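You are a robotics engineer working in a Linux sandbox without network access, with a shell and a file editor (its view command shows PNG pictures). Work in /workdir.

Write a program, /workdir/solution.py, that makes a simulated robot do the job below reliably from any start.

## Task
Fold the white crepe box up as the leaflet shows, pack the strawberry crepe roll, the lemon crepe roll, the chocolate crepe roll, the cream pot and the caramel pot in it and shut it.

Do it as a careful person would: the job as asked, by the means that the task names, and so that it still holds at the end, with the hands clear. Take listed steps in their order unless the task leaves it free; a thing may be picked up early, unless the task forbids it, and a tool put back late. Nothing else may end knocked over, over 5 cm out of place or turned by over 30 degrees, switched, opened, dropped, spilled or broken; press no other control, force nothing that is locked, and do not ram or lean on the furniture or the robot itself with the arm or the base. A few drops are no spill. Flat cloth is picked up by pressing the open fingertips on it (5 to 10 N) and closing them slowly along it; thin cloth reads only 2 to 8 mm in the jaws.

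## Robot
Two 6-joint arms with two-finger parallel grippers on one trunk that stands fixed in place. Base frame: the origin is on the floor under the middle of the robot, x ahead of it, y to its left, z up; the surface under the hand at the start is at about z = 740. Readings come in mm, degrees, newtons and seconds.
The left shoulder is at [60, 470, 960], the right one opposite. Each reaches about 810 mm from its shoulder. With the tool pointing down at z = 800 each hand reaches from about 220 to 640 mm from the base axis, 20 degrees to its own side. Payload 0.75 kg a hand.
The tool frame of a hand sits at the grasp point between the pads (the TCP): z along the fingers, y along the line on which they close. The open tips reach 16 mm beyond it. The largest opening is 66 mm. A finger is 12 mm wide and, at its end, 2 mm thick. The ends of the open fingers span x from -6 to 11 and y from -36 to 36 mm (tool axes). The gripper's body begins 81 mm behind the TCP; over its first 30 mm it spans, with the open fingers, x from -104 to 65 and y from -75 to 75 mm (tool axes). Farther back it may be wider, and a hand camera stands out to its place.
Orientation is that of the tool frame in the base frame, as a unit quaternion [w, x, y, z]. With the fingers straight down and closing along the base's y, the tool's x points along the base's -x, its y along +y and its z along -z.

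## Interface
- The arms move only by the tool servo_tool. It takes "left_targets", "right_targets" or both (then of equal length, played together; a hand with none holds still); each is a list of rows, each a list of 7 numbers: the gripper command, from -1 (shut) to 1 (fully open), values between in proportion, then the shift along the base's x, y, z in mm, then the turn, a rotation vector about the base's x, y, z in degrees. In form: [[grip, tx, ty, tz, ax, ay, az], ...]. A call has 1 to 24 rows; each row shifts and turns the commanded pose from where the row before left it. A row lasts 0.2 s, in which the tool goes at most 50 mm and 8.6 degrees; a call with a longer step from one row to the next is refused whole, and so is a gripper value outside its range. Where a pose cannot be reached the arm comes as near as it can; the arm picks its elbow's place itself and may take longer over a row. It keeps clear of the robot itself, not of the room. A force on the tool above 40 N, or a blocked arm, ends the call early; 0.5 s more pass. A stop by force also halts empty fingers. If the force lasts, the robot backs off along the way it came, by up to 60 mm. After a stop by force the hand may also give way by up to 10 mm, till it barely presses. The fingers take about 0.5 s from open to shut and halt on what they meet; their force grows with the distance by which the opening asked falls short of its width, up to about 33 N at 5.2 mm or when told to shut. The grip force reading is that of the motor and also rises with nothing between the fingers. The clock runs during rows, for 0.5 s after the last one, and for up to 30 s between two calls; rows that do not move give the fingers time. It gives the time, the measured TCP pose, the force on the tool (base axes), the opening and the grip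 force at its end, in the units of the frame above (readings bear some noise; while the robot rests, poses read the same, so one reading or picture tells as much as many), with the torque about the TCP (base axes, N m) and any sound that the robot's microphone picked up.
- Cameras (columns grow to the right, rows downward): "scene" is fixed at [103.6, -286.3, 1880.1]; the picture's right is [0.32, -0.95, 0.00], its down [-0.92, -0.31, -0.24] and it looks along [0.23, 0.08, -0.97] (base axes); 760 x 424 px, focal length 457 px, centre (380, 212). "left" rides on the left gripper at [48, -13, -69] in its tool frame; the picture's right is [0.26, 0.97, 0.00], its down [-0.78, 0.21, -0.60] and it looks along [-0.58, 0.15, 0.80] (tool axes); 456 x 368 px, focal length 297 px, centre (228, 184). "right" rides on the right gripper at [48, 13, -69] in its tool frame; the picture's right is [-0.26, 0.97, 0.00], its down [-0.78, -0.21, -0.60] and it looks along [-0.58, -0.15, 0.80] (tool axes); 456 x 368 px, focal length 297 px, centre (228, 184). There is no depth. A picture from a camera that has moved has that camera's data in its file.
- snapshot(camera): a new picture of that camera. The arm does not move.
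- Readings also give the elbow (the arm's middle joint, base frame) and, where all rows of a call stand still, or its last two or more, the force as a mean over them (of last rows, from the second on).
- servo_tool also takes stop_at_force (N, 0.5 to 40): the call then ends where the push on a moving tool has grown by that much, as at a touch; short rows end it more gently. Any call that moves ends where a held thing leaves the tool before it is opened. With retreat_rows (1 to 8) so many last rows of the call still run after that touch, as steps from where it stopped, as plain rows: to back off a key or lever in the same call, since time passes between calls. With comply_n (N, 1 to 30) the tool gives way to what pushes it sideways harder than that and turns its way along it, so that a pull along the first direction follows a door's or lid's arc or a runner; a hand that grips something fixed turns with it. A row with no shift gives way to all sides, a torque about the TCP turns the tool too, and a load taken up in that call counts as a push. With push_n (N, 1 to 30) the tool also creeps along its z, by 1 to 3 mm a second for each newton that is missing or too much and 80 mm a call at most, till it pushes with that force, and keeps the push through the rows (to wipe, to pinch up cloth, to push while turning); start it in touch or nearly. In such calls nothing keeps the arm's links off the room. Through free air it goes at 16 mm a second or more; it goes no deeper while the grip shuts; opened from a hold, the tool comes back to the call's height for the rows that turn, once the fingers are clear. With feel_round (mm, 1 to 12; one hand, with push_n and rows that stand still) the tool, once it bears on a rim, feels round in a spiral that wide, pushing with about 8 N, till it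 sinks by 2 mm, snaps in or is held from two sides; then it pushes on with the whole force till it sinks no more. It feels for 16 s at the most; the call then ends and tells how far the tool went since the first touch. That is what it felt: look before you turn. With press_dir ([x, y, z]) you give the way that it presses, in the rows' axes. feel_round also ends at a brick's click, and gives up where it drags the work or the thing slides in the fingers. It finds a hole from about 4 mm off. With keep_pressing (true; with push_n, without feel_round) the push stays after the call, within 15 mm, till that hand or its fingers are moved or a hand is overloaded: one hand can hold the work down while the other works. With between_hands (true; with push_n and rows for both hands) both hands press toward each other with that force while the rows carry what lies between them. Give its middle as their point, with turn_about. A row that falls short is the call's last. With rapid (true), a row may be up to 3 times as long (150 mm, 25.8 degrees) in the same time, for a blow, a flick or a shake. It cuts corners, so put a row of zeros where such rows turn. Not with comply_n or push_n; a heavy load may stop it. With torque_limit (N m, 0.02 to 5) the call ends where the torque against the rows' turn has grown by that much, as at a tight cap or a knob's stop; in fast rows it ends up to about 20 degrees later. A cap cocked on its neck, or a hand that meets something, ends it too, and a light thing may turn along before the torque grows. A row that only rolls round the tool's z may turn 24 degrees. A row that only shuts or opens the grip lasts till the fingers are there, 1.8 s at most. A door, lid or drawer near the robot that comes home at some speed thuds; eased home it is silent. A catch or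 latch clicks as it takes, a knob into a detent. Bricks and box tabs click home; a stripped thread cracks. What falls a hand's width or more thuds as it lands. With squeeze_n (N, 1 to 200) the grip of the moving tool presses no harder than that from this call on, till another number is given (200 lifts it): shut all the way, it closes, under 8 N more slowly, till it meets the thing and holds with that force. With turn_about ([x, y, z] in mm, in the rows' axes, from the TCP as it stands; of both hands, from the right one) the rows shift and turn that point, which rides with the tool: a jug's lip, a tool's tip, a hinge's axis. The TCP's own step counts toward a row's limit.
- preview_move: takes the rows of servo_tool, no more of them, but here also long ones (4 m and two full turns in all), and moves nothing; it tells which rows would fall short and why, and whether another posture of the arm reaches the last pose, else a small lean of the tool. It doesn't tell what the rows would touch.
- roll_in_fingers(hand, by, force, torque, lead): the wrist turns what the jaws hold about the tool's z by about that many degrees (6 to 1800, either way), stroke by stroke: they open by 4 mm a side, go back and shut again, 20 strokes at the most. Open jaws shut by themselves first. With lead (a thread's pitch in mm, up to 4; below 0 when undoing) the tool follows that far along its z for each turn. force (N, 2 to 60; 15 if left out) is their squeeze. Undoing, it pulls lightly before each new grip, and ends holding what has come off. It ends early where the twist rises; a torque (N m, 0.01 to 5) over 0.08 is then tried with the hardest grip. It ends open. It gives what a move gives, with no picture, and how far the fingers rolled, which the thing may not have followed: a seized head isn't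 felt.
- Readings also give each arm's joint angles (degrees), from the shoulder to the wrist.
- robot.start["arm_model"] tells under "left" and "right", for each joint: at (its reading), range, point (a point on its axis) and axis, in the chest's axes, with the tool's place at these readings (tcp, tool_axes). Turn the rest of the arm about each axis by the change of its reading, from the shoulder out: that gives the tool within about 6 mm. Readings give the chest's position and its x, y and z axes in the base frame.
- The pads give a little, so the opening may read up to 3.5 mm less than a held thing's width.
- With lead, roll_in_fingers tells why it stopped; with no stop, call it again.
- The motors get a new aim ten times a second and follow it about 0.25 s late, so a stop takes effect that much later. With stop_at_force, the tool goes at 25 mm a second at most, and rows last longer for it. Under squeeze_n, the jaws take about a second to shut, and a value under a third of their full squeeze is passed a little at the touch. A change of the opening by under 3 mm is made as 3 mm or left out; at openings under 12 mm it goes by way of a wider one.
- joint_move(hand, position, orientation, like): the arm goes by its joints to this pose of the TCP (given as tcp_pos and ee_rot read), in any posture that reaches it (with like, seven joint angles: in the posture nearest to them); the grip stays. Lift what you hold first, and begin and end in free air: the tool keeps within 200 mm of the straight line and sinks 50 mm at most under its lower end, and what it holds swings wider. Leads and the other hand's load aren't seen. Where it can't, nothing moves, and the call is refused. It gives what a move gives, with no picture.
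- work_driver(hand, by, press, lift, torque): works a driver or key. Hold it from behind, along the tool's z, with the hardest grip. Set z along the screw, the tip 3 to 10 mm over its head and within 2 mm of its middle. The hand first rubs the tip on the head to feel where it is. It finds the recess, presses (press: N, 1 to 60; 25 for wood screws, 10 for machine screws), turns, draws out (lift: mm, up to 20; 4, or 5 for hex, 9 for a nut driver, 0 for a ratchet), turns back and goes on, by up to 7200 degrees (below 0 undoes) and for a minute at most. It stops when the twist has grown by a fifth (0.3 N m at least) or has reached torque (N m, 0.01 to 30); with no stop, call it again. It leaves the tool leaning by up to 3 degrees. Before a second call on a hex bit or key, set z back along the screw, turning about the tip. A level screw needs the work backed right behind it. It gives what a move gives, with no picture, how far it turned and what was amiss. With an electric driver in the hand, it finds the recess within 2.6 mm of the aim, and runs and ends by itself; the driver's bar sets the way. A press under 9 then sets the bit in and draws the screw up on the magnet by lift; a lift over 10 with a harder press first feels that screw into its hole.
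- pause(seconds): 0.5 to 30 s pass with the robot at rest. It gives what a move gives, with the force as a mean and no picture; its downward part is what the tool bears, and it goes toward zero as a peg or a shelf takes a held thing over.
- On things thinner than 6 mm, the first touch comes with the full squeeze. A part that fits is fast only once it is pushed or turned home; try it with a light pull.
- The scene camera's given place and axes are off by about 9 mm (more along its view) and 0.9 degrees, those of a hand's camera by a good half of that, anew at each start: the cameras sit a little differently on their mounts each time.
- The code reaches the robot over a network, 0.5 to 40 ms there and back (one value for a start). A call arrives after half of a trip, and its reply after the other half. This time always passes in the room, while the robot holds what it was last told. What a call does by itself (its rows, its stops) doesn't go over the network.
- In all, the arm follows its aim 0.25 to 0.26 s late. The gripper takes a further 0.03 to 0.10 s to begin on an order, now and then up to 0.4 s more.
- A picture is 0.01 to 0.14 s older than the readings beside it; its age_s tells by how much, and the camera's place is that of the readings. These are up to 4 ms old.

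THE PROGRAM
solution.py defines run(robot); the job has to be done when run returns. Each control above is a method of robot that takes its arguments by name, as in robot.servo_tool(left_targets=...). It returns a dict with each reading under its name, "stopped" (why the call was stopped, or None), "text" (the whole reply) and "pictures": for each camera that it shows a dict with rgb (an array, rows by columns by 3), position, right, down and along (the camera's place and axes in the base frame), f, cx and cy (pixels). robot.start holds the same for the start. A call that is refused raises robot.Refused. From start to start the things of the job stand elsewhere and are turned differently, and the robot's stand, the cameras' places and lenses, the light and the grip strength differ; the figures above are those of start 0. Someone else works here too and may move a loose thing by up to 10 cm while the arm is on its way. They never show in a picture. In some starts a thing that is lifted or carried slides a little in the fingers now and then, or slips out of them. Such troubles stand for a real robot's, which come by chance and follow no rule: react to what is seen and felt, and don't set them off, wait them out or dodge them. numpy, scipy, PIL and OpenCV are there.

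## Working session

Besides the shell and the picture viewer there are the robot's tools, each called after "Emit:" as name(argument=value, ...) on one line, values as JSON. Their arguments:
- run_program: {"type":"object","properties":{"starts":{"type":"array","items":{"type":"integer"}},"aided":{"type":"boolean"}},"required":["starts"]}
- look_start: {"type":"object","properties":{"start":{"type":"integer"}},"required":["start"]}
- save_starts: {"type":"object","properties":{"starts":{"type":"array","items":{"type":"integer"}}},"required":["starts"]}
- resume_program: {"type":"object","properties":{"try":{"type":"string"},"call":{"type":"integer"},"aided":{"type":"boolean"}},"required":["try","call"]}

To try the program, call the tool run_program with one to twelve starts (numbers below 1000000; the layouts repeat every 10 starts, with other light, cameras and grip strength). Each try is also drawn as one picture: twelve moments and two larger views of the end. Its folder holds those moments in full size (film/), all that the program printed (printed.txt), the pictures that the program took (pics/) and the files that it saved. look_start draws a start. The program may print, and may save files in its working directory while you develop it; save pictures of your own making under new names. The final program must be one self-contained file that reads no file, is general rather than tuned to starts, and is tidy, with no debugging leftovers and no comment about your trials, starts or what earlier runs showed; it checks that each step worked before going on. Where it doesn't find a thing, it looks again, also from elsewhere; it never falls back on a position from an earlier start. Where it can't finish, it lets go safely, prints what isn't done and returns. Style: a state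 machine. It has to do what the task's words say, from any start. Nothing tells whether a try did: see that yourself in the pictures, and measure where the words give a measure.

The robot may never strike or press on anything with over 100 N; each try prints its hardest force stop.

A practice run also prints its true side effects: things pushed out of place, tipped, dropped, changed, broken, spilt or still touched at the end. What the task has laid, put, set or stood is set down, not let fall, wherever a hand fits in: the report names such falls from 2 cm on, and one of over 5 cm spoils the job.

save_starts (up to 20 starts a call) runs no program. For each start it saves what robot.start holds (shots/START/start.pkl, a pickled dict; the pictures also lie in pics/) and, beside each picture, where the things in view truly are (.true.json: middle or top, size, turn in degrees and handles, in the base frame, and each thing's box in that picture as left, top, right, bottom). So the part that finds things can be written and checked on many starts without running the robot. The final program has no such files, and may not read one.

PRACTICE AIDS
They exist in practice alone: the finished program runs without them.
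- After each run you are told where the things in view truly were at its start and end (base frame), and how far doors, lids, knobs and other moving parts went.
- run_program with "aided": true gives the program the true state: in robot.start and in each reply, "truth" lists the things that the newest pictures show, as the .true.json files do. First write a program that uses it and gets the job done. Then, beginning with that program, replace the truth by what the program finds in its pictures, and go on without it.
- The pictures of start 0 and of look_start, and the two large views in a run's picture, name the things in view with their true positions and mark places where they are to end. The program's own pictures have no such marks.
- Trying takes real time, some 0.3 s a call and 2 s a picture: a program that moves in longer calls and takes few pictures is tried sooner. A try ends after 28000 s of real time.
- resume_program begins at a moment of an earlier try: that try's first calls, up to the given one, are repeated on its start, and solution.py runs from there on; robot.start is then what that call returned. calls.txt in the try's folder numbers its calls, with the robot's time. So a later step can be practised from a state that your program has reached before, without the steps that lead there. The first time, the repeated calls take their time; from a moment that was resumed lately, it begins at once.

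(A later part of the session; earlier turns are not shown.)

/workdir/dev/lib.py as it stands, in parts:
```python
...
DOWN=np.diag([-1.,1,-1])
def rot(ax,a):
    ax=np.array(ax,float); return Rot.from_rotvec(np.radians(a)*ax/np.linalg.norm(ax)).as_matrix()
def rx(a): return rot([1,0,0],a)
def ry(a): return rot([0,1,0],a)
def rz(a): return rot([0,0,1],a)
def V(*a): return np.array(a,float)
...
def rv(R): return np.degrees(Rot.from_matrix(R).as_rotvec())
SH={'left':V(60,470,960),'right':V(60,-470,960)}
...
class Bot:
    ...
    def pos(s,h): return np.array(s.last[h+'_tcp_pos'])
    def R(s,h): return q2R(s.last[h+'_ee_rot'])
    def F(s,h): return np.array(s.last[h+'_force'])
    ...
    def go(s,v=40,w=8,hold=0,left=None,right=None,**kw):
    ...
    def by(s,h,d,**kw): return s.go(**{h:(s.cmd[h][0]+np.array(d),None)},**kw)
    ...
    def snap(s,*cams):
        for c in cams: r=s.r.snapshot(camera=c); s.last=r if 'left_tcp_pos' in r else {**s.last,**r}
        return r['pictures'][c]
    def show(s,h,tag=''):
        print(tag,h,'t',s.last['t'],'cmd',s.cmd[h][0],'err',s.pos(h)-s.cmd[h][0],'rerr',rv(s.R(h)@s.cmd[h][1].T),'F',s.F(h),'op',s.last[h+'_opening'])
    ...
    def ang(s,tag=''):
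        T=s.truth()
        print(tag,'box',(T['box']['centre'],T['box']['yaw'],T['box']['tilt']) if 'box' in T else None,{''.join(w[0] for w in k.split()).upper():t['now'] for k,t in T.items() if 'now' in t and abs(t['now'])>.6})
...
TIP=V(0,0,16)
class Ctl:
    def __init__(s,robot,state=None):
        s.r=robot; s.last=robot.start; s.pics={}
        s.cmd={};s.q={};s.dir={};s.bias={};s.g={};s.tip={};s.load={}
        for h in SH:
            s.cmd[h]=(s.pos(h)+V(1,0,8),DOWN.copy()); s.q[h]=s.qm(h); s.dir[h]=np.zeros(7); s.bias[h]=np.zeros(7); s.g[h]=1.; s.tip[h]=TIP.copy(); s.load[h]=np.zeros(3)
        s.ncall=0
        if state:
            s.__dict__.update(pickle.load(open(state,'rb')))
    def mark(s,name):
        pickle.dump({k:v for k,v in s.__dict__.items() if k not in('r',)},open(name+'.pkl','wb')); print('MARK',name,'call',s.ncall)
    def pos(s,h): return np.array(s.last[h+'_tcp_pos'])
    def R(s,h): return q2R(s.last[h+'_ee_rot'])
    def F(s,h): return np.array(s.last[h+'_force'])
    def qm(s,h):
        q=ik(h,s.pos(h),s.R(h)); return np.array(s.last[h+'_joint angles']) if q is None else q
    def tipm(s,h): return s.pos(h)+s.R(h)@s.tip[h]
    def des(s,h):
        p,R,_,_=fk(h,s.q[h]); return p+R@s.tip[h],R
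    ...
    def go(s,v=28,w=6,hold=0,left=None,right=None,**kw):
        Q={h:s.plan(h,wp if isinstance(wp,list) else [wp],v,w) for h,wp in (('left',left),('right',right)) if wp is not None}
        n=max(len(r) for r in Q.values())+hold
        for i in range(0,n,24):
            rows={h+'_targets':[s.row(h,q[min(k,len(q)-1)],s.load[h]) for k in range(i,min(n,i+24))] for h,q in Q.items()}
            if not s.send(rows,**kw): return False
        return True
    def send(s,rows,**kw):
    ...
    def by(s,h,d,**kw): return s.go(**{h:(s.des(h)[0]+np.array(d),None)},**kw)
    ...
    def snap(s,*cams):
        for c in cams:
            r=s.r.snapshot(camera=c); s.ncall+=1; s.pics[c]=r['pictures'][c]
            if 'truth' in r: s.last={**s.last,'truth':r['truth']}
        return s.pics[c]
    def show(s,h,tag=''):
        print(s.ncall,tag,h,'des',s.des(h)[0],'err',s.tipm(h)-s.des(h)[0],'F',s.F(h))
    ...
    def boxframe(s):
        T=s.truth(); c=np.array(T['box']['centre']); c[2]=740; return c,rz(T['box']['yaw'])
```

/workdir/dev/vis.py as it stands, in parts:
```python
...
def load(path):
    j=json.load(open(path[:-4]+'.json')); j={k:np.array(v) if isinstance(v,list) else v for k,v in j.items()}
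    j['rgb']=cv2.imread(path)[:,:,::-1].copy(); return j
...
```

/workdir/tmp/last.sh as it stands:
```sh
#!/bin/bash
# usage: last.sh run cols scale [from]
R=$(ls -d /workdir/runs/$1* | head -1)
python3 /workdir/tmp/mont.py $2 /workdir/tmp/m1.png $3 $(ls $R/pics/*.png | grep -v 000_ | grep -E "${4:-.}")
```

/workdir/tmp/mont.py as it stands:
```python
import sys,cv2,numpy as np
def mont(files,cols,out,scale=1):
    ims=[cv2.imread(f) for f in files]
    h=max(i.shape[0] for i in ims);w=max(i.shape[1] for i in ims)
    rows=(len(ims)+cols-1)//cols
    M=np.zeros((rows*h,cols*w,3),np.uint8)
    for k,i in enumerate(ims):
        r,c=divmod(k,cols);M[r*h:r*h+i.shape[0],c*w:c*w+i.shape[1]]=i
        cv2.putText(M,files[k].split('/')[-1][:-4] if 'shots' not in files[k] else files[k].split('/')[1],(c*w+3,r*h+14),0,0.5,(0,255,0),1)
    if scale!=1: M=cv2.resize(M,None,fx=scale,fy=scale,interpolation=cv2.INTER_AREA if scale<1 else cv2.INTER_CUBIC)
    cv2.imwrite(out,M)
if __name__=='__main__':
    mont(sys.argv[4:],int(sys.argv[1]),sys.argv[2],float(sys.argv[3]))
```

View /workdir/tmp/m1.png

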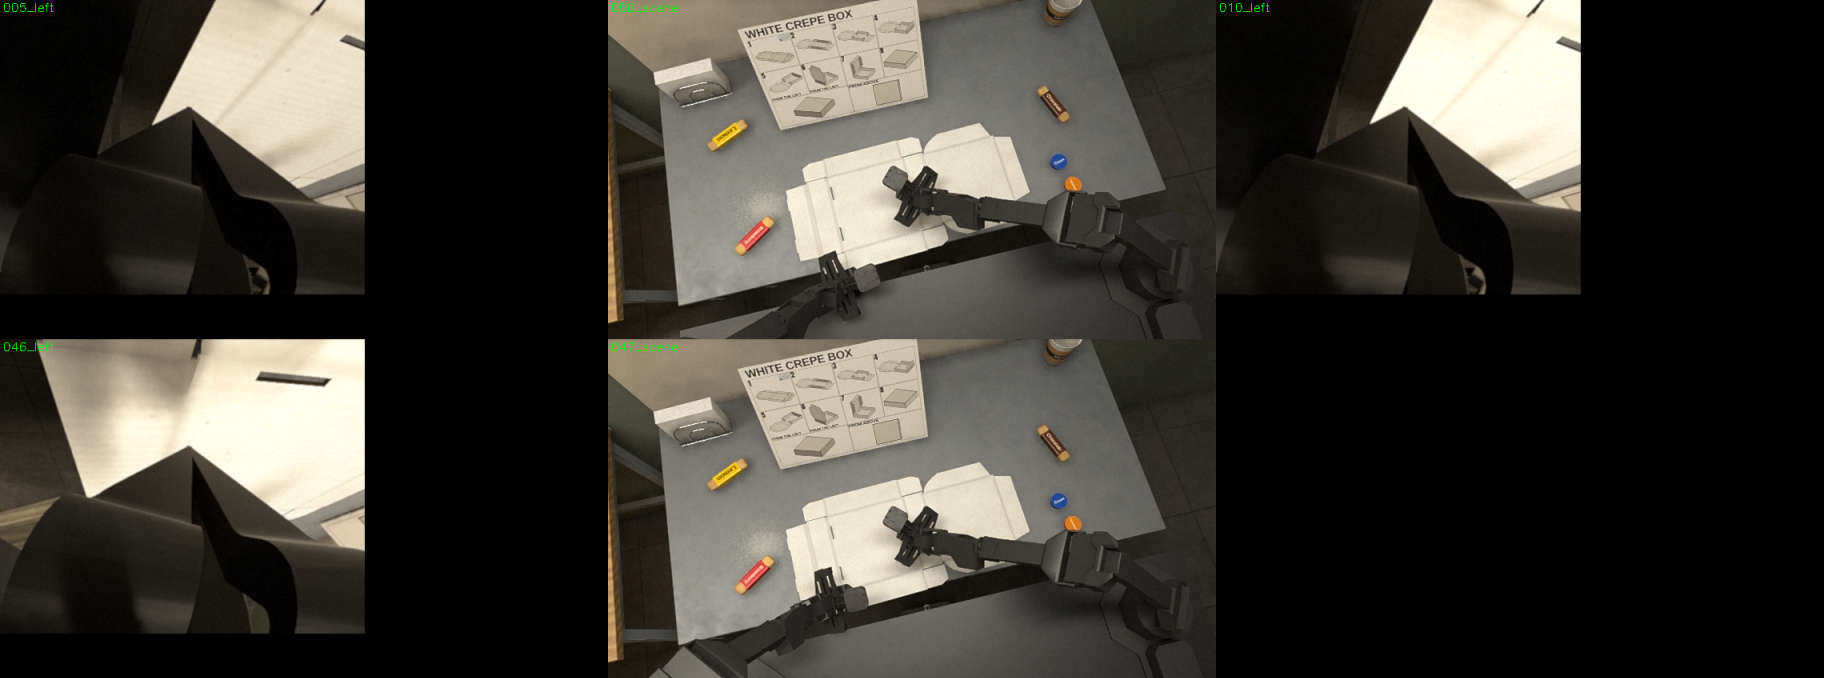

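```bash
cd /workdir; python3 - <<'E'
s=open('dev/lib.py').read()
s=s.replace("""            for h in SH:
                if h+'_targets' in rows: s.cmd[h]=(s.pos(h),s.R(h)); s.q[h]=s.qm(h)
            return False""","""            for h in SH:
                if h+'_targets' in rows: s.cmd[h]=(s.pos(h),s.R(h)); s.q[h]=s.qm(h)
            if 'stop_at_force' not in kw: s.snap('scene'); raise Abort()
            return False""")
s+='''
class Abort(Exception): pass
def experiment(f):
    def run(robot):
        import sys,traceback
        out=sys.stdout; sys.stdout=open('log.txt','w',buffering=1)
        try: f(robot)
        except Exception: print(traceback.format_exc()[-700:]); print('ABORTED',file=out)
        sys.stdout=out
    return run
'''
open('dev/lib.py','w').write(s)
E
cat > solution.py <<'E'
import sys; sys.path.insert(0,'/workdir/dev')
from lib import *
@experiment
def run(robot):
    b=Ctl(robot); c,B=b.boxframe(); W=lambda *p:c+B@V(*p)
    b.g={'left':-1,'right':-1}
    b.go(left=([330,250,900],DOWN),right=([330,-300,950],DOWN))
    def prev(name,R,p0,d,n=20):
        p,R0=b.cmd['left']; p0=np.array(p0,float)-R@TIP
        rows=[[-1,0,0,0,*rv(R@R0.T)],[-1,p0[0]-p[0],p0[1]-p[1],0,0,0,0],[-1,0,0,p0[2]-p[2],0,0,0]]+[[-1,*d,0,0,0]]*n
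        r=robot.preview_move(left_targets=[[float(x) for x in r] for r in rows]); print(name,p0+R@TIP,d,r['text'][:330].replace('\n',' | '))
    prev('down',DOWN,[100,100,880],[0,0,-5])
    prev('down',DOWN,[140,100,880],[0,0,-5])
    prev('back',DOWN,[300,100,740],[-5,0,0])
    prev('back90',DOWN@rz(90),[300,100,740],[-5,0,0])
    prev('back180',DOWN@rz(170),[320,100,740],[-5,0,0])
    prev('back ry-30',ry(-30)@DOWN,[380,100,740],[-6,0,0])
    prev('back ry-30 90',ry(-30)@DOWN@rz(90),[380,100,740],[-6,0,0])
    prev('back ry-45 90',ry(-45)@DOWN@rz(90),[420,100,740],[-6,0,0])
    prev('back ry-60 90',ry(-60)@DOWN@rz(90),[470,100,740],[-6,0,0])
    prev('back ry+20 90',ry(20)@DOWN@rz(90),[260,200,740],[-5,0,0])
    # wedge at the front
    Rr=rot([-1,1,0],-35)@rz(50)@DOWN
    Rl=rx(-45)@DOWN@rz(0)
    b.go(right=(W(0,60,60),Rr),left=(W(-10,-235,60),Rl))
    b.go(right=(W(0,60,10),Rr),left=(W(-10,-235,10),Rl),v=10); b.show('right'); b.show('left')
    b.load['right']=V(0,0,-8)
    b.go(right=(W(0,60,0),Rr),left=(W(-10,-235,-4),Rl),v=4); b.show('right'); b.show('left')
    b.snap('left','scene'); b.ang(); b.mark('a')
    for i in range(9):
        b.by('left',B@V(0,4,0),v=2); b.show('left'); b.ang()
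    b.snap('left')
    for i in range(6):
        b.by('left',B@V(0,4,4),v=2); b.show('left'); b.ang()
    b.snap('left','scene')
E
```

```text
(no output)
```

Emit:
run_program(starts=[1], aided=true)

```text
start 1: the program ran to its end; ended at 23 s after 34 calls; force stops 0; side effects: takeaway is still touched; picture: runs/008_start1/film.png
truly, at the start (base frame, mm): white crepe box middle [487.0, -20.0, 741.0], turned -178.0 degrees; strawberry crepe roll middle [384.0, 328.0, 750.0], turned -49.0 degrees; white crepe box inside top [487.0, -22.0, 743.0], turned -178.0 degrees; lemon crepe roll middle [609.0, 349.0, 750.0], turned -95.0 degrees; chocolate crepe roll middle [735.0, -402.0, 750.0], turned 110.0 degrees; cream pot middle [339.0, -415.0, 750.0], turned -160.0 degrees; caramel pot middle [585.0, -493.0, 750.0], turned 176.0 degrees; white crepe box right lid wing middle [378.0, -289.0, 741.0], turned to 0.0 degrees (shut 90.0, open 0.0); white crepe box lid middle [496.0, -281.0, 741.0], turned to 0.0 degrees (shut 90.0, open 0.0); white crepe box right front ear middle [354.0, 108.0, 741.0], turned to -0.0 degrees (shut 90.0, open 0.0); white crepe box right back ear middle [363.0, -157.0, 741.0], turned to 0.0 degrees (shut 90.0, open 0.0); white crepe box lid flap middle [500.0, -405.0, 741.0], turned to 0.0 degrees (shut 90.0, open 0.0); white crepe box back wall middle [491.0, -153.0, 741.0], turned to -0.0 degrees (shut 90.0, open 0.0); white crepe box right side middle [358.0, -25.0, 741.0], turned to 0.0 degrees (shut 90.0, open 0.0); white crepe box left lid wing middle [614.0, -281.0, 741.0], turned to 0.0 degrees (shut 90.0, open 0.0); white crepe box front wall middle [482.0, 113.0, 741.0], turned to -0.0 degrees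 (shut 90.0, open 0.0)
truly, at the end (base frame, mm): white crepe box middle [490.0, -18.0, 741.0], turned -178.0 degrees; white crepe box inside top [490.0, -20.0, 743.0], turned -178.0 degrees; lemon crepe roll middle [609.0, 349.0, 750.0], turned -95.0 degrees; chocolate crepe roll middle [735.0, -402.0, 750.0], turned 110.0 degrees; cream pot middle [339.0, -415.0, 750.0], turned -160.0 degrees; caramel pot middle [585.0, -493.0, 750.0], turned 176.0 degrees; white crepe box inner wall middle [484.0, 174.0, 742.0], turned to -0.1 degrees (shut 90.0, open 0.0); white crepe box wall top middle [485.0, 145.0, 742.0], turned to -0.1 degrees (shut 90.0, open 0.0); white crepe box front wall middle [486.0, 115.0, 742.0], turned to 0.1 degrees (shut 90.0, open 0.0); white crepe box back wall middle [494.0, -151.0, 741.0], turned to 0.0 degrees (shut 90.0, open 0.0); white crepe box right side middle [362.0, -22.0, 742.0], turned to 0.0 degrees (shut 90.0, open 0.0); white crepe box left front ear middle [614.0, 118.0, 742.0], turned to -0.0 degrees (shut 90.0, open 0.0); white crepe box right back ear middle [366.0, -155.0, 742.0], turned to 0.1 degrees (shut 90.0, open 0.0); white crepe box right front ear middle [358.0, 110.0, 742.0], turned to -0.0 degrees (shut 90.0, open 0.0); white crepe box left side middle [618.0, -14.0, 742.0], turned to 0.1 degrees (shut 90.0, open 0.0); white crepe box left back ear middle [622.0, -147.0, 742.0], turned to 0.0 degrees (shut 90.0, open 0.0)
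truly, parts that move: white crepe box right lid wing turns from 90 (shut) to 0 (open) degrees: 0 at the start, 0 to 0 on the way, 0 at the end; white crepe box lid turns from 90 (shut) to 0 (open) degrees: 0 at the start, 0 to 0 on the way, 0 at the end; white crepe box right front ear turns from 90 (shut) to 0 (open) degrees: -0 at the start, -0 to -0 on the way, -0 at the end; white crepe box right back ear turns from 90 (shut) to 0 (open) degrees: 0 at the start, 0 to 0.1 on the way, 0.1 at the end; white crepe box lid flap turns from 90 (shut) to 0 (open) degrees: 0 at the start, 0 to 0 on the way, 0 at the end; white crepe box back wall turns from 90 (shut) to 0 (open) degrees: -0 at the start, -0 to -0 on the way, 0 at the end; white crepe box right side turns from 90 (shut) to 0 (open) degrees: 0 at the start, 0 to 0 on the way, 0 at the end; white crepe box left lid wing turns from 90 (shut) to 0 (open) degrees: 0 at the start, 0 to 0 on the way, 0 at the end
```

```bash
cd /workdir; cat runs/008*/log.txt; tmp/last.sh 008 3 0.8
```

```text
down [100. 100. 880.] [0, 0, -5] left hand would fall short: row 13, 14, 15, 16, 17, 18, 19, 20, 21, 22, 23 (row 13: the arm would meet the robot's body; short by 7.0 mm and 0.0 degrees; no clear posture reaches the last pose from here)
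down [140. 100. 880.] [0, 0, -5] left hand would fall short: row 13, 14, 15, 16, 17, 18, 19, 20, 21, 22, 23 (row 13: the arm would meet the robot's body; short by 7.0 mm and 0.0 degrees; no clear posture reaches the last pose from here)
back [300. 100. 740.] [-5, 0, 0] left hand would fall short: row 16, 17, 18, 19, 20, 21, 22, 23 (row 16: the arm would meet the robot's body; short by 5.0 mm and 0.0 degrees; no clear posture reaches the last pose from here; it does with the tool turned by [0.0, 15.0, 0.0] degrees about the base axes)
back90 [300. 100. 740.] [-5, 0, 0] left hand would fall short: row 13, 14, 15, 16, 17, 18, 19, 20, 21, 22, 23 (row 13: the arm would meet the robot's body; short by 4.0 mm and 0.0 degrees; no clear posture reaches the last pose from here; it does with the tool turned by [0.0, 15.0, 0.0] degrees about the base axes)
back180 [320. 100. 740.] [-5, 0, 0] every row is in reach
back ry-30 [380. 100. 740.] [-6, 0, 0] left hand would fall short: row 20, 21, 22, 23 (row 20: the arm would meet the robot's body; short by 7.0 mm and 0.0 degrees; no clear posture reaches the last pose from here; it does with the tool turned by [0.0, 30.0, 0.0] degrees about the base axes)
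back ry-30 90 [380. 100. 740.] [-6, 0, 0] left hand would fall short: row 17, 18, 19, 20, 21, 22, 23 (row 17: the arm would meet the robot's body; short by 5.0 mm and 0.0 degrees; no clear posture reaches the last pose from here)
back ry-45 90 [420. 100. 740.] [-6, 0, 0] left hand would fall short: row 19, 20, 21, 22, 23 (row 19: the arm would meet the robot's body; short by 6.0 mm and 0.0 degrees; no clear posture reaches the last pose from here; it does with the tool turned by [0.0, 30.0, 0.0] degrees about the base axes)
back ry-60 90 [470. 100. 740.] [-6, 0, 0] left hand would fall short: row 18, 19, 20, 21, 22, 23 (row 18: the arm would meet the robot's body; short by 7.0 mm and 0.0 degrees; no clear posture reaches the last pose from here; it does with the tool turned by [0.0, 15.0, 0.0] degrees about the base axes)
back ry+20 90 [260. 200. 740.] [-5, 0, 0] left hand would fall short: row 19, 20, 21, 22, 23 (row 19: the arm would meet the robot's body; short by 4.0 mm and 0.0 degrees; no clear posture reaches the last pose from here)
3  right des [489.1 -80.  750. ] err [0.1 0.7 1.4] F [-5.7 -4.9  4.5]
3  left des [488.8 215.2 750. ] err [2.  2.5 1.8] F [-7.5  2.9  3.9]
4  right des [489.1 -80.  740. ] err [2.  1.8 6.3] F [-5.7 -6.1 19.3]
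4  left des [488.8 215.2 736. ] err [2.  1.4 2.8] F [-9.3  3.9  6.9]
 box ([489.0, -18.0, 741.0], -178.0, 0) {}
MARK a call 6
7  left des [488.9 211.2 736. ] err [3.  4.1 2.7] F [-9.3  6.8  7.5]
 box ([489.0, -18.0, 741.0], -178.0, 0) {}
8  left des [489.1 207.2 736. ] err [3.9 7.  2.8] F [-10.6   8.1   8.4]
 box ([489.0, -18.0, 741.0], -178.0, 0) {}
9  left des [489.2 203.2 736. ] err [5.3 8.8 2.8] F [-10.4   8.9   9.8]
 box ([489.0, -18.0, 741.0], -178.0, 0) {}
10  left des [489.4 199.2 736. ] err [6.6 9.9 2.9] F [-7.8  5.   6.3]
 box ([489.0, -18.0, 741.0], -178.0, 0) {}
11  left des [489.5 195.2 736. ] err [ 7.3 10.9  3. ] F [-9.   8.8 11.3]
 box ([489.0, -18.0, 741.0], -178.0, 0) {}
12  left des [489.6 191.2 736. ] err [ 8.2 12.6  2.8] F [-9.9  8.3 10. ]
 box ([489.0, -18.0, 741.0], -178.0, 0) {}
13  left des [489.8 187.2 736. ] err [10.9 15.1  3. ] F [-6.4  8.7  6.2]
 box ([489.0, -18.0, 741.0], -178.0, 0) {}
14  left des [489.9 183.2 736. ] err [13.  18.9  2.9] F [-7.5 10.5  7. ]
 box ([489.0, -18.0, 741.0], -178.0, 0) {}
15  left des [490.  179.2 736. ] err [15.9 22.8  3. ] F [-8.  12.9  8.9]
 box ([489.0, -18.0, 741.0], -178.0, 0) {}
17  left des [490.2 175.2 740. ] err [16.7 26.7 -0.7] F [-2.8 10.3 -2.7]
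 box ([489.0, -18.0, 741.0], -178.0, 0) {}
18  left des [490.3 171.2 744. ] err [17.4 31.  -4.4] F [-1.2 11.2 -4.1]
 box ([489.0, -18.0, 741.0], -178.0, 0) {}
19  left des [490.5 167.2 748. ] err [ 7.  11.9 -3.2] F [-0.5  0.3 -5.1]
 box ([490.0, -18.0, 741.0], -178.0, 0) {}
20  left des [490.6 163.2 752. ] err [ 0.3  0.1 -3.5] F [-1.2  0.6 -5.3]
 box ([490.0, -18.0, 741.0], -178.0, 0) {}
21  left des [490.7 159.2 756. ] err [-0.2  0.6 -2.5] F [ 0.4  0.  -6.4]
 box ([490.0, -18.0, 741.0], -178.0, 0) {}
22  left des [490.9 155.2 760. ] err [ 0.1 -0.2 -2. ] F [-0.4 -0.2 -6.3]
 box ([490.0, -18.0, 741.0], -178.0, 0) {}
```

View /workdir/tmp/m1.png

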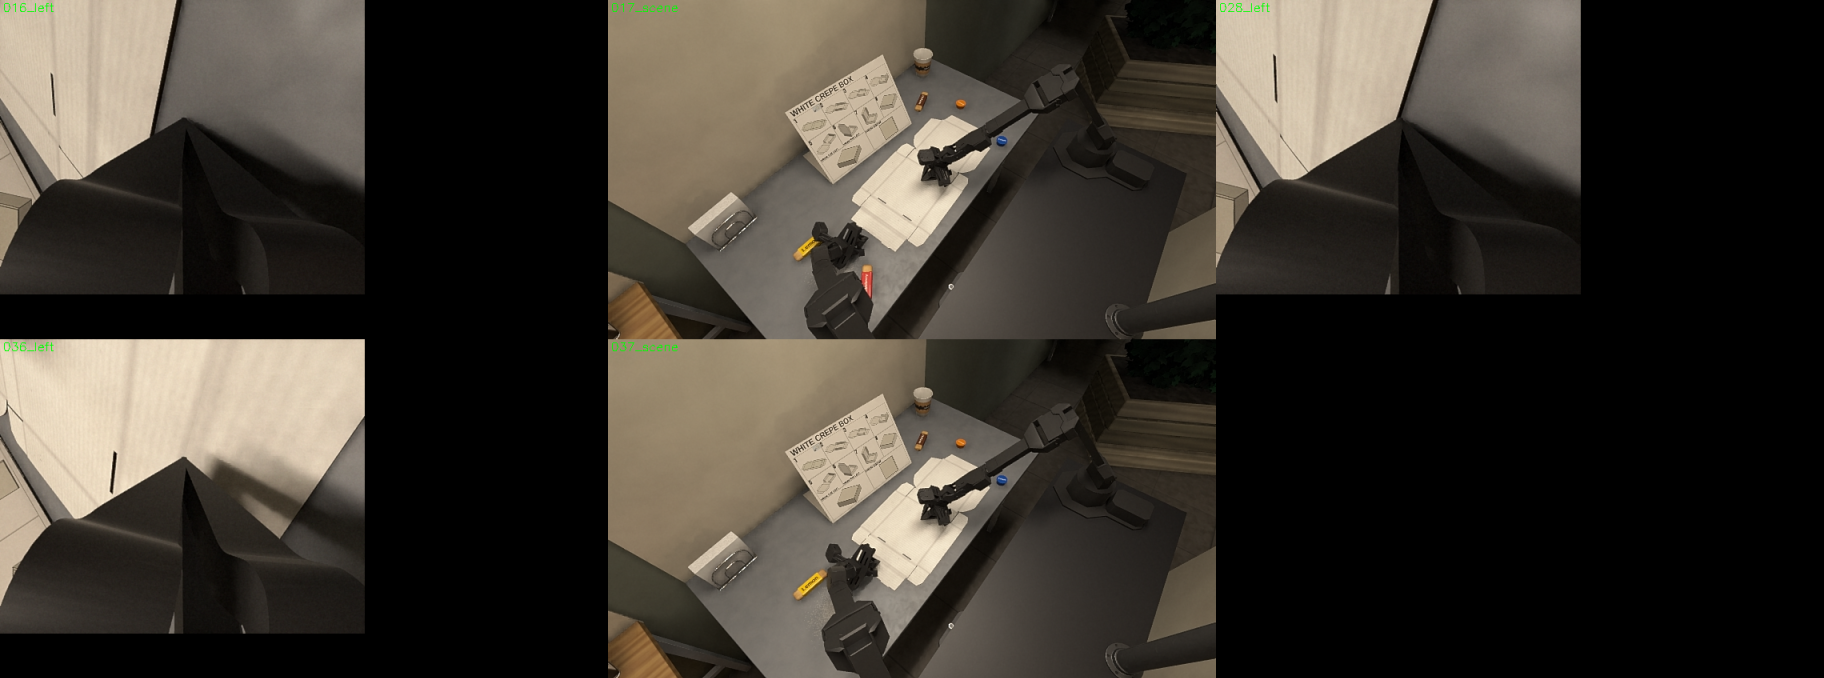

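```bash
cd /workdir; cat >> dev/lib.py <<'E'
def settip(s,h,t): s.tip[h]=np.array(t,float)
Ctl.settip=settip
E
cat > solution.py <<'E'
import sys; sys.path.insert(0,'/workdir/dev')
from lib import *
@experiment
def run(robot):
    b=Ctl(robot); c,B=b.boxframe(); W=lambda *p:c+B@V(*p)
    b.g={'left':1,'right':-1}
    Rr=rot([-1,1,0],-35)@rz(50)@DOWN
    b.go(right=(W(0,60,60),Rr),left=(W(-10,-235,90),rx(-45)@DOWN))
    b.go(right=(W(0,60,10),Rr),v=10)
    b.load['right']=V(0,0,-8)
    b.go(right=(W(0,60,0),Rr),v=4); b.show('right')
    b.snap('scene')
    b.settip('left',(0,34,16))
    for tilt,over in ((60,12),(45,12),(20,12)):
        print('== tilt',tilt,over)
        c,B=b.boxframe()
        Rl=B@rz(180)@rx(-tilt)@DOWN
        b.go(left=[(W(10,-235,50),Rl)]); b.go(left=[(W(10,-235,10),Rl)],v=10)
        b.go(left=(W(10,-235,-4),Rl),v=4); b.show('left')
        b.go(left=(W(10,-215+over,-4),Rl),v=4); b.show('left'); b.ang(); b.snap('left')
        for i in range(5):
            b.by('left',B@V(0,1,4),v=2); b.show('left'); b.ang()
        b.snap('left')
        b.go(left=[(W(10,-240,20),Rl)],v=10); b.ang('after')
E
```

```text
(no output)
```

Emit:
run_program(starts=[1], aided=true)

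```text
start 1: the program ran to its end; ended at 45 s after 40 calls; force stops 0; side effects: takeaway is still touched; picture: runs/009_start1/film.png
truly, at the start (base frame, mm): white crepe box middle [487.0, -20.0, 741.0], turned -178.0 degrees; strawberry crepe roll middle [384.0, 328.0, 750.0], turned -49.0 degrees; white crepe box inside top [487.0, -22.0, 743.0], turned -178.0 degrees; lemon crepe roll middle [609.0, 349.0, 750.0], turned -95.0 degrees; chocolate crepe roll middle [735.0, -402.0, 750.0], turned 110.0 degrees; cream pot middle [339.0, -415.0, 750.0], turned -160.0 degrees; caramel pot middle [585.0, -493.0, 750.0], turned 176.0 degrees; white crepe box right lid wing middle [378.0, -289.0, 741.0], turned to 0.0 degrees (shut 90.0, open 0.0); white crepe box lid middle [496.0, -281.0, 741.0], turned to 0.0 degrees (shut 90.0, open 0.0); white crepe box right front ear middle [354.0, 108.0, 741.0], turned to -0.0 degrees (shut 90.0, open 0.0); white crepe box right back ear middle [363.0, -157.0, 741.0], turned to 0.0 degrees (shut 90.0, open 0.0); white crepe box lid flap middle [500.0, -405.0, 741.0], turned to 0.0 degrees (shut 90.0, open 0.0); white crepe box back wall middle [491.0, -153.0, 741.0], turned to -0.0 degrees (shut 90.0, open 0.0); white crepe box right side middle [358.0, -25.0, 741.0], turned to 0.0 degrees (shut 90.0, open 0.0); white crepe box left lid wing middle [614.0, -281.0, 741.0], turned to 0.0 degrees (shut 90.0, open 0.0); white crepe box front wall middle [482.0, 113.0, 741.0], turned to -0.0 degrees (shut 90.0, open 0.0)
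truly, at the end (base frame, mm): white crepe box middle [490.0, -18.0, 741.0], turned -178.0 degrees; white crepe box inside top [490.0, -20.0, 743.0], turned -178.0 degrees; lemon crepe roll middle [609.0, 349.0, 750.0], turned -95.0 degrees; chocolate crepe roll middle [735.0, -402.0, 750.0], turned 110.0 degrees; cream pot middle [339.0, -415.0, 750.0], turned -160.0 degrees; caramel pot middle [585.0, -493.0, 750.0], turned 176.0 degrees; white crepe box inner wall middle [483.0, 174.0, 743.0], turned to 1.1 degrees (shut 90.0, open 0.0); white crepe box wall top middle [484.0, 145.0, 742.0], turned to 0.9 degrees (shut 90.0, open 0.0); white crepe box back wall middle [495.0, -151.0, 742.0], turned to 0.1 degrees (shut 90.0, open 0.0); white crepe box front wall middle [485.0, 115.0, 741.0], turned to -0.0 degrees (shut 90.0, open 0.0); white crepe box right side middle [362.0, -23.0, 742.0], turned to 0.1 degrees (shut 90.0, open 0.0); white crepe box right back ear middle [367.0, -155.0, 742.0], turned to 0.1 degrees (shut 90.0, open 0.0); white crepe box right front ear middle [357.0, 110.0, 742.0], turned to 0.0 degrees (shut 90.0, open 0.0); white crepe box left side middle [618.0, -14.0, 742.0], turned to 0.0 degrees (shut 90.0, open 0.0); white crepe box left back ear middle [623.0, -146.0, 742.0], turned to 0.1 degrees (shut 90.0, open 0.0); white crepe box left front ear middle [613.0, 119.0, 742.0], turned to -0.0 degrees (shut 90.0, open 0.0)
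truly, parts that move: white crepe box right lid wing turns from 90 (shut) to 0 (open) degrees: 0 at the start, 0 to 0 on the way, 0 at the end; white crepe box lid turns from 90 (shut) to 0 (open) degrees: 0 at the start, 0 to 0 on the way, 0 at the end; white crepe box right front ear turns from 90 (shut) to 0 (open) degrees: -0 at the start, -0 to -0 on the way, 0 at the end; white crepe box right back ear turns from 90 (shut) to 0 (open) degrees: 0 at the start, 0 to 0.1 on the way, 0.1 at the end; white crepe box lid flap turns from 90 (shut) to 0 (open) degrees: 0 at the start, 0 to 0 on the way, 0 at the end; white crepe box back wall turns from 90 (shut) to 0 (open) degrees: -0 at the start, -0 to 0.1 on the way, 0.1 at the end; white crepe box right side turns from 90 (shut) to 0 (open) degrees: 0 at the start, 0 to 0.1 on the way, 0.1 at the end; white crepe box left lid wing turns from 90 (shut) to 0 (open) degrees: 0 at the start, 0 to 0 on the way, 0 at the end
```

```bash
cd /workdir; cat runs/009*/log.txt; tmp/last.sh 009 3 1 left
```

```text
3  right des [489.1 -80.  740. ] err [1.4 2.8 6.2] F [-8.1 -6.3 19.3]
== tilt 60 12
7  left des [469.8 215.5 736. ] err [1.2 1.  2.1] F [-9.3  2.9  9.4]
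8  left des [470.9 183.5 736. ] err [11.  17.1  2.6] F [-9.2 11.3  8.9]
 box ([488.0, -18.0, 741.0], -178.0, 0) {}
10  left des [471.  182.5 740. ] err [11.2 18.1 -1.3] F [ 4.9  6.2 -5.5]
 box ([489.0, -18.0, 741.0], -178.0, 0) {}
11  left des [471.  181.5 744. ] err [ 9.9 19.  -4.7] F [ 8.9  5.6 -8.4]
 box ([489.0, -18.0, 741.0], -178.0, 0) {}
12  left des [471.  180.5 748. ] err [10.1 20.  -4.1] F [ 8.5  6.4 -8.1]
 box ([489.0, -18.0, 741.0], -178.0, 0) {'IW': 0.8, 'WT': 1.0, 'FW': 1.5}
13  left des [471.1 179.5 752. ] err [10.1 20.5 -5.3] F [ 7.7  5.5 -7.8]
 box ([489.0, -18.0, 741.0], -178.0, 0) {'IW': 1.8, 'WT': 2.0, 'FW': 2.1}
14  left des [471.1 178.5 756. ] err [10.3 21.3 -4.7] F [ 8.1  5.7 -7.2]
 box ([489.0, -18.0, 741.0], -178.0, 0) {'IW': 3.0, 'WT': 3.3, 'FW': 3.0}
after box ([489.0, -18.0, 741.0], -178.0, 0) {'IW': 1.0, 'WT': 0.9}
== tilt 45 12
19  left des [470.8 216.5 736. ] err [-0.  -0.4  3.2] F [-10.3   5.1  10.4]
20  left des [471.9 184.5 736. ] err [11.6 17.2  3.4] F [-10.1  12.1  12.3]
 box ([489.0, -18.0, 741.0], -178.0, 0) {'IW': 1.0, 'WT': 0.9}
22  left des [472.  183.5 740. ] err [ 5.6  6.4 -0.4] F [ 1.4  1.  -5.6]
 box ([489.0, -18.0, 741.0], -178.0, 0) {'IW': 1.7, 'WT': 1.9, 'FW': 3.8}
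23  left des [472.  182.5 744. ] err [ 4.3  4.8 -1.4] F [ 3.6  0.5 -7.5]
 box ([489.0, -18.0, 741.0], -178.0, 0) {'IW': 2.1, 'WT': 2.6, 'FW': 5.5}
24  left des [472.  181.5 748. ] err [ 4.3  5.2 -2.1] F [ 3.3  0.6 -7.1]
 box ([489.0, -18.0, 741.0], -178.0, 0) {'IW': 2.8, 'WT': 3.3, 'FW': 6.6}
25  left des [472.1 180.5 752. ] err [ 4.3  5.  -1.7] F [ 5.4  0.7 -8.1]
 box ([489.0, -18.0, 741.0], -178.0, 0) {'IW': 3.7, 'WT': 4.4, 'FW': 8.2}
26  left des [472.1 179.5 756. ] err [ 4.1  4.9 -1. ] F [ 3.6 -0.3 -8.5]
 box ([489.0, -18.0, 741.0], -178.0, 0) {'IW': 4.3, 'WT': 5.1, 'FW': 9.9}
after box ([489.0, -18.0, 741.0], -178.0, 0) {'IW': 0.9, 'WT': 0.7}
== tilt 20 12
31  left des [470.8 216.5 736. ] err [-1.2 -1.9  4.5] F [-4.9  2.6  8.1]
32  left des [471.9 184.5 736. ] err [ 6.8 19.7  4.5] F [-15.7  16.6  18.7]
 box ([489.0, -18.0, 741.0], -178.0, 0) {'IW': 0.9, 'WT': 0.7}
34  left des [472.  183.5 740. ] err [ 7.8 14.8  2.1] F [-6.8  9.9 -1.2]
 box ([490.0, -18.0, 741.0], -178.0, 0) {'FW': 0.9}
35  left des [472.  182.5 744. ] err [ 7.8 15.7 -1.6] F [ 5.4  2.3 -5.8]
 box ([490.0, -18.0, 741.0], -178.0, 0) {'FW': 1.0}
36  left des [472.  181.5 748. ] err [ 7.8 16.7 -3.3] F [ 3.4  4.7 -5.4]
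 box ([490.0, -18.0, 741.0], -178.0, 0) {'FW': 2.1}
37  left des [472.1 180.5 752. ] err [ 7.9 17.5 -3.1] F [ 0.3  5.1 -6.8]
 box ([490.0, -18.0, 741.0], -178.0, 0) {'IW': 1.2, 'WT': 1.6, 'FW': 3.5}
38  left des [472.1 179.5 756. ] err [ 7.8 18.2 -3.4] F [ 0.7  5.4 -7.6]
 box ([490.0, -18.0, 741.0], -178.0, 0) {'IW': 2.0, 'WT': 2.5, 'FW': 4.6}
after box ([490.0, -18.0, 741.0], -178.0, 0) {'IW': 1.1, 'WT': 0.9}
```

View /workdir/tmp/m1.png

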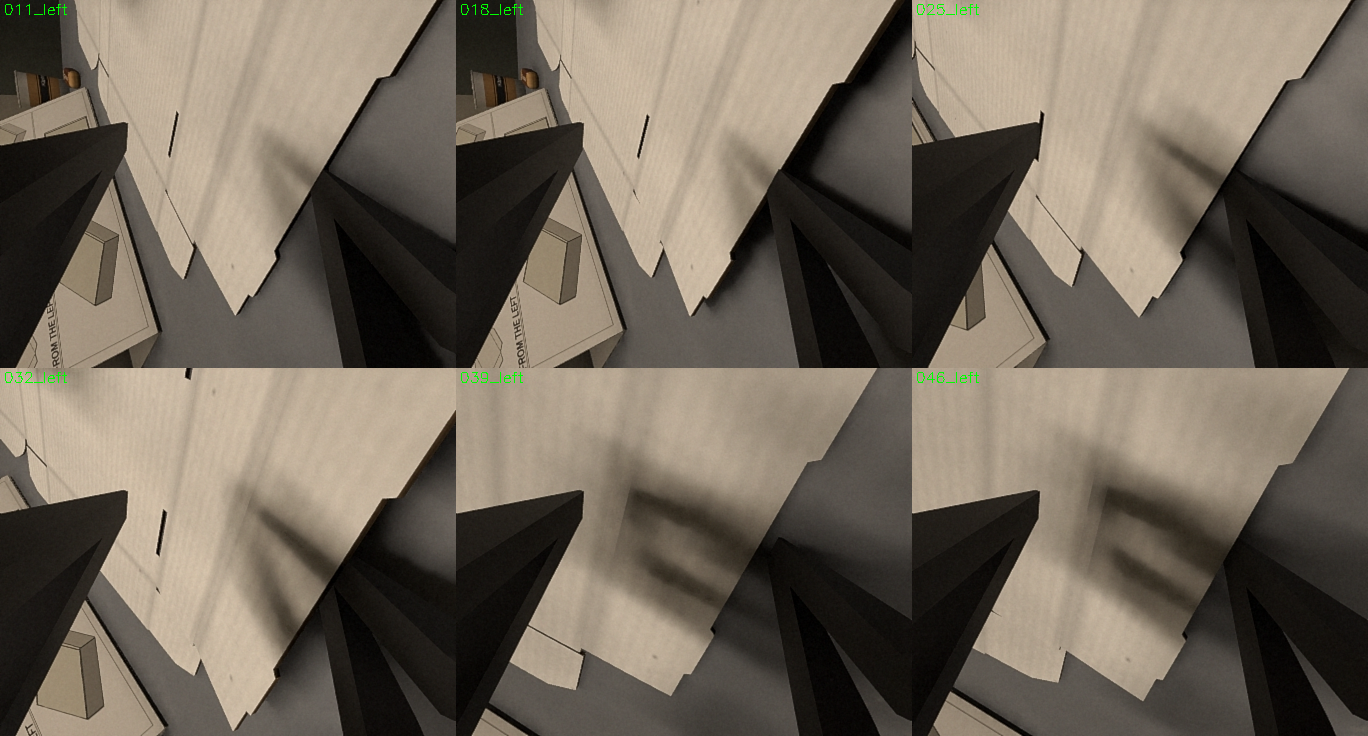

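```bash
cd /workdir; cat > solution.py <<'E'
import sys; sys.path.insert(0,'/workdir/dev')
from lib import *
@experiment
def run(robot):
    b=Ctl(robot); c,B=b.boxframe(); W=lambda *p:c+B@V(*p)
    b.g={'left':1,'right':-1}
    Rr=rot([-1,1,0],-45)@rz(50)@DOWN@rz(180)
    Rr=rot([-1,1,0],-45)@rz(50)@DOWN@rz(90)
    b.settip('left',(0,-34,16))
    Rl=B@rz(180)@ry(-15)@rx(-25)@DOWN@rz(90)
    b.go(right=(W(-70,50,60),Rr),left=(W(170,-40,90),Rl))
    b.go(right=(W(-70,50,10),Rr),left=(W(170,-40,10),Rl),v=10)
    b.load['right']=V(0,0,-8)
    b.go(right=(W(-70,50,0),Rr),v=4); b.show('right')
    b.snap('scene')
    c,B=b.boxframe()
    b.go(left=(W(170,-40,-3),Rl),v=4); b.show('left')
    b.go(left=(W(146,-40,-3),Rl),v=4); b.show('left'); b.ang(); b.snap('left'); b.mark('a')
    def arc(a,r): return W(101.6+r*np.cos(np.radians(a)),-40,1.6+r*np.sin(np.radians(a)))
    for a in (5,10,15,20,25,30):
        b.go(left=(arc(a,44),Rl),v=2); b.show('left'); b.ang()
    b.snap('left')
    prev=30
    for a in (45,70,90,110,130,150,165):
        b.go(left=[(arc(x,38),Rl) for x in range(prev,a+1,5)],v=6); b.show('left'); b.ang('in')
        prev=max(20,a-70)
        b.go(left=[(arc(x,38),Rl) for x in range(a,prev-1,-10)],v=10); b.ang('out')
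        b.send({'left_targets':[[1,0,0,0,0,0,0]]*15}); b.ang('later')
    b.snap('left','scene'); b.mark('b')
    for i in range(3): robot.pause(seconds=10); b.by('left',[0,0,0]); b.ang('wait')
E
```

```text
(no output)
```

Emit:
run_program(starts=[1], aided=true)

```text
start 1: the program ran to its end; ended at 9 s after 7 calls; force stops 1, the hardest at 40 N; side effects: takeaway is still touched; picture: runs/010_start1/film.png
truly, at the start (base frame, mm): white crepe box middle [487.0, -20.0, 741.0], turned -178.0 degrees; strawberry crepe roll middle [384.0, 328.0, 750.0], turned -49.0 degrees; white crepe box inside top [487.0, -22.0, 743.0], turned -178.0 degrees; lemon crepe roll middle [609.0, 349.0, 750.0], turned -95.0 degrees; chocolate crepe roll middle [735.0, -402.0, 750.0], turned 110.0 degrees; cream pot middle [339.0, -415.0, 750.0], turned -160.0 degrees; caramel pot middle [585.0, -493.0, 750.0], turned 176.0 degrees; white crepe box right lid wing middle [378.0, -289.0, 741.0], turned to 0.0 degrees (shut 90.0, open 0.0); white crepe box lid middle [496.0, -281.0, 741.0], turned to 0.0 degrees (shut 90.0, open 0.0); white crepe box right front ear middle [354.0, 108.0, 741.0], turned to -0.0 degrees (shut 90.0, open 0.0); white crepe box right back ear middle [363.0, -157.0, 741.0], turned to 0.0 degrees (shut 90.0, open 0.0); white crepe box lid flap middle [500.0, -405.0, 741.0], turned to 0.0 degrees (shut 90.0, open 0.0); white crepe box back wall middle [491.0, -153.0, 741.0], turned to -0.0 degrees (shut 90.0, open 0.0); white crepe box right side middle [358.0, -25.0, 741.0], turned to 0.0 degrees (shut 90.0, open 0.0); white crepe box left lid wing middle [614.0, -281.0, 741.0], turned to 0.0 degrees (shut 90.0, open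 0.0); white crepe box front wall middle [482.0, 113.0, 741.0], turned to -0.0 degrees (shut 90.0, open 0.0)
truly, at the end (base frame, mm): white crepe box middle [488.0, -19.0, 741.0], turned -178.0 degrees; strawberry crepe roll middle [384.0, 328.0, 750.0], turned -49.0 degrees; white crepe box inside top [488.0, -21.0, 743.0], turned -178.0 degrees; lemon crepe roll middle [609.0, 349.0, 750.0], turned -95.0 degrees; chocolate crepe roll middle [735.0, -402.0, 750.0], turned 110.0 degrees; cream pot middle [339.0, -415.0, 750.0], turned -160.0 degrees; caramel pot middle [585.0, -493.0, 750.0], turned 176.0 degrees; white crepe box right side middle [360.0, -23.0, 742.0], turned to 0.0 degrees (shut 90.0, open 0.0); white crepe box right front ear middle [355.0, 109.0, 742.0], turned to 0.0 degrees (shut 90.0, open 0.0); white crepe box left side middle [616.0, -14.0, 742.0], turned to 0.0 degrees (shut 90.0, open 0.0); white crepe box back wall middle [492.0, -152.0, 741.0], turned to 0.0 degrees (shut 90.0, open 0.0); white crepe box left back ear middle [620.0, -147.0, 742.0], turned to 0.0 degrees (shut 90.0, open 0.0); white crepe box front wall middle [483.0, 114.0, 742.0], turned to 0.0 degrees (shut 90.0, open 0.0); white crepe box wall top middle [482.0, 144.0, 742.0], turned to -0.0 degrees (shut 90.0, open 0.0); white crepe box right back ear middle [364.0, -156.0, 742.0], turned to 0.0 degrees (shut 90.0, open 0.0); white crepe box left front ear middle [611.0, 118.0, 742.0], turned to 0.0 degrees (shut 90.0, open 0.0)
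truly, parts that move: white crepe box right lid wing turns from 90 (shut) to 0 (open) degrees: 0 at the start, 0 to 0 on the way, 0 at the end; white crepe box lid turns from 90 (shut) to 0 (open) degrees: 0 at the start, 0 to 0 on the way, 0 at the end; white crepe box right front ear turns from 90 (shut) to 0 (open) degrees: -0 at the start, -0 to -0 on the way, 0 at the end; white crepe box right back ear turns from 90 (shut) to 0 (open) degrees: 0 at the start, 0 to 0 on the way, 0 at the end; white crepe box lid flap turns from 90 (shut) to 0 (open) degrees: 0 at the start, 0 to 0 on the way, 0 at the end; white crepe box back wall turns from 90 (shut) to 0 (open) degrees: -0 at the start, -0 to -0 on the way, 0 at the end; white crepe box right side turns from 90 (shut) to 0 (open) degrees: 0 at the start, 0 to 0 on the way, 0 at the end; white crepe box left lid wing turns from 90 (shut) to 0 (open) degrees: 0 at the start, 0 to 0 on the way, 0 at the end
ABORTED
```

```bash
cd /workdir; cat runs/010*/log.txt; tmp/last.sh 010 3 0.8
```

```text
3  right des [558.7 -67.5 740. ] err [0.9 1.5 5. ] F [-7.9 -5.6 16.3]
5  left des [316.7  15.  737. ] err [-2.   1.1  8.5] F [-11.7  18.4  24.7]
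!! 6 ['stops so far: 1, the hardest at 40 N', 'stopped in row 3 (left hand): the force on the tool passed its limit at 40 N (the readings are from after the stop); the commanded pose is now the measured one']
Traceback (most recent call last):
  File "/workdir/dev/lib.py", line 185, in run
    try: f(robot)
         ~^^^^^^^
  File "solution.py", line 18, in run
    b.go(left=(W(146,-40,-3),Rl),v=4); b.show('left'); b.ang(); b.snap('left'); b.mark('a')
    ~~~~^^^^^^^^^^^^^^^^^^^^^^^^^^^^^
  File "/workdir/dev/lib.py", line 142, in go
    if not s.send(rows,**kw): return False
           ~~~~~~^^^^^^^^^^^
  File "/workdir/dev/lib.py", line 151, in send
    if 'stop_at_force' not in kw: s.snap('scene'); raise Abort()
                                                   ^^^^^^^^^^^^^
lib.Abort
```

View /workdir/tmp/m1.png

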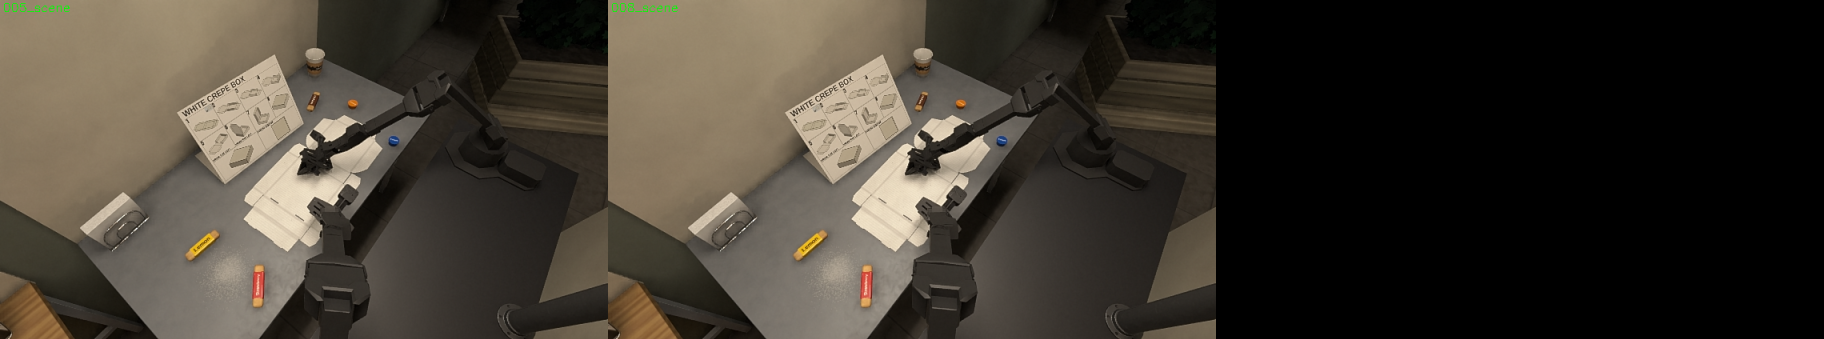

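```bash
cd /workdir; cat >> dev/lib.py <<'E'
def touch(s,h,step=2.5,n=12,sink=1.0):
    e0=(s.tipm(h)-s.des(h)[0])[2]
    for i in range(n):
        z=s.tipm(h)[2]; s.by(h,[0,0,-step]); e=(s.tipm(h)-s.des(h)[0])[2]
        if z-s.tipm(h)[2]<step*.4 and e-e0>2.2: break
    else: print('no touch'); raise Abort()
    z=s.tipm(h)[2]; print('touch',h,'z',round(z,1),'e0',round(e0,1),'e',round(e,1),'F',s.F(h))
    return z-e0-sink
Ctl.touch=touch
E
python3 - <<'E'
s=open('solution.py').read()
s=s.replace("""    b.load['right']=V(0,0,-8)
    b.go(right=(W(-70,50,0),Rr),v=4); b.show('right')""","""    b.touch('right'); b.load['right']=V(0,0,-8); b.by('right',[0,0,0]); b.show('right')""")
s=s.replace("""    b.go(left=(W(170,-40,-3),Rl),v=4); b.show('left')
    b.go(left=(W(146,-40,-3),Rl),v=4)""","""    z=b.touch('left')-740; c[2]+=z
    b.go(left=(W(146,-40,0),Rl),v=4)""")
open('solution.py','w').write(s)
E
```

```text
(no output)
```

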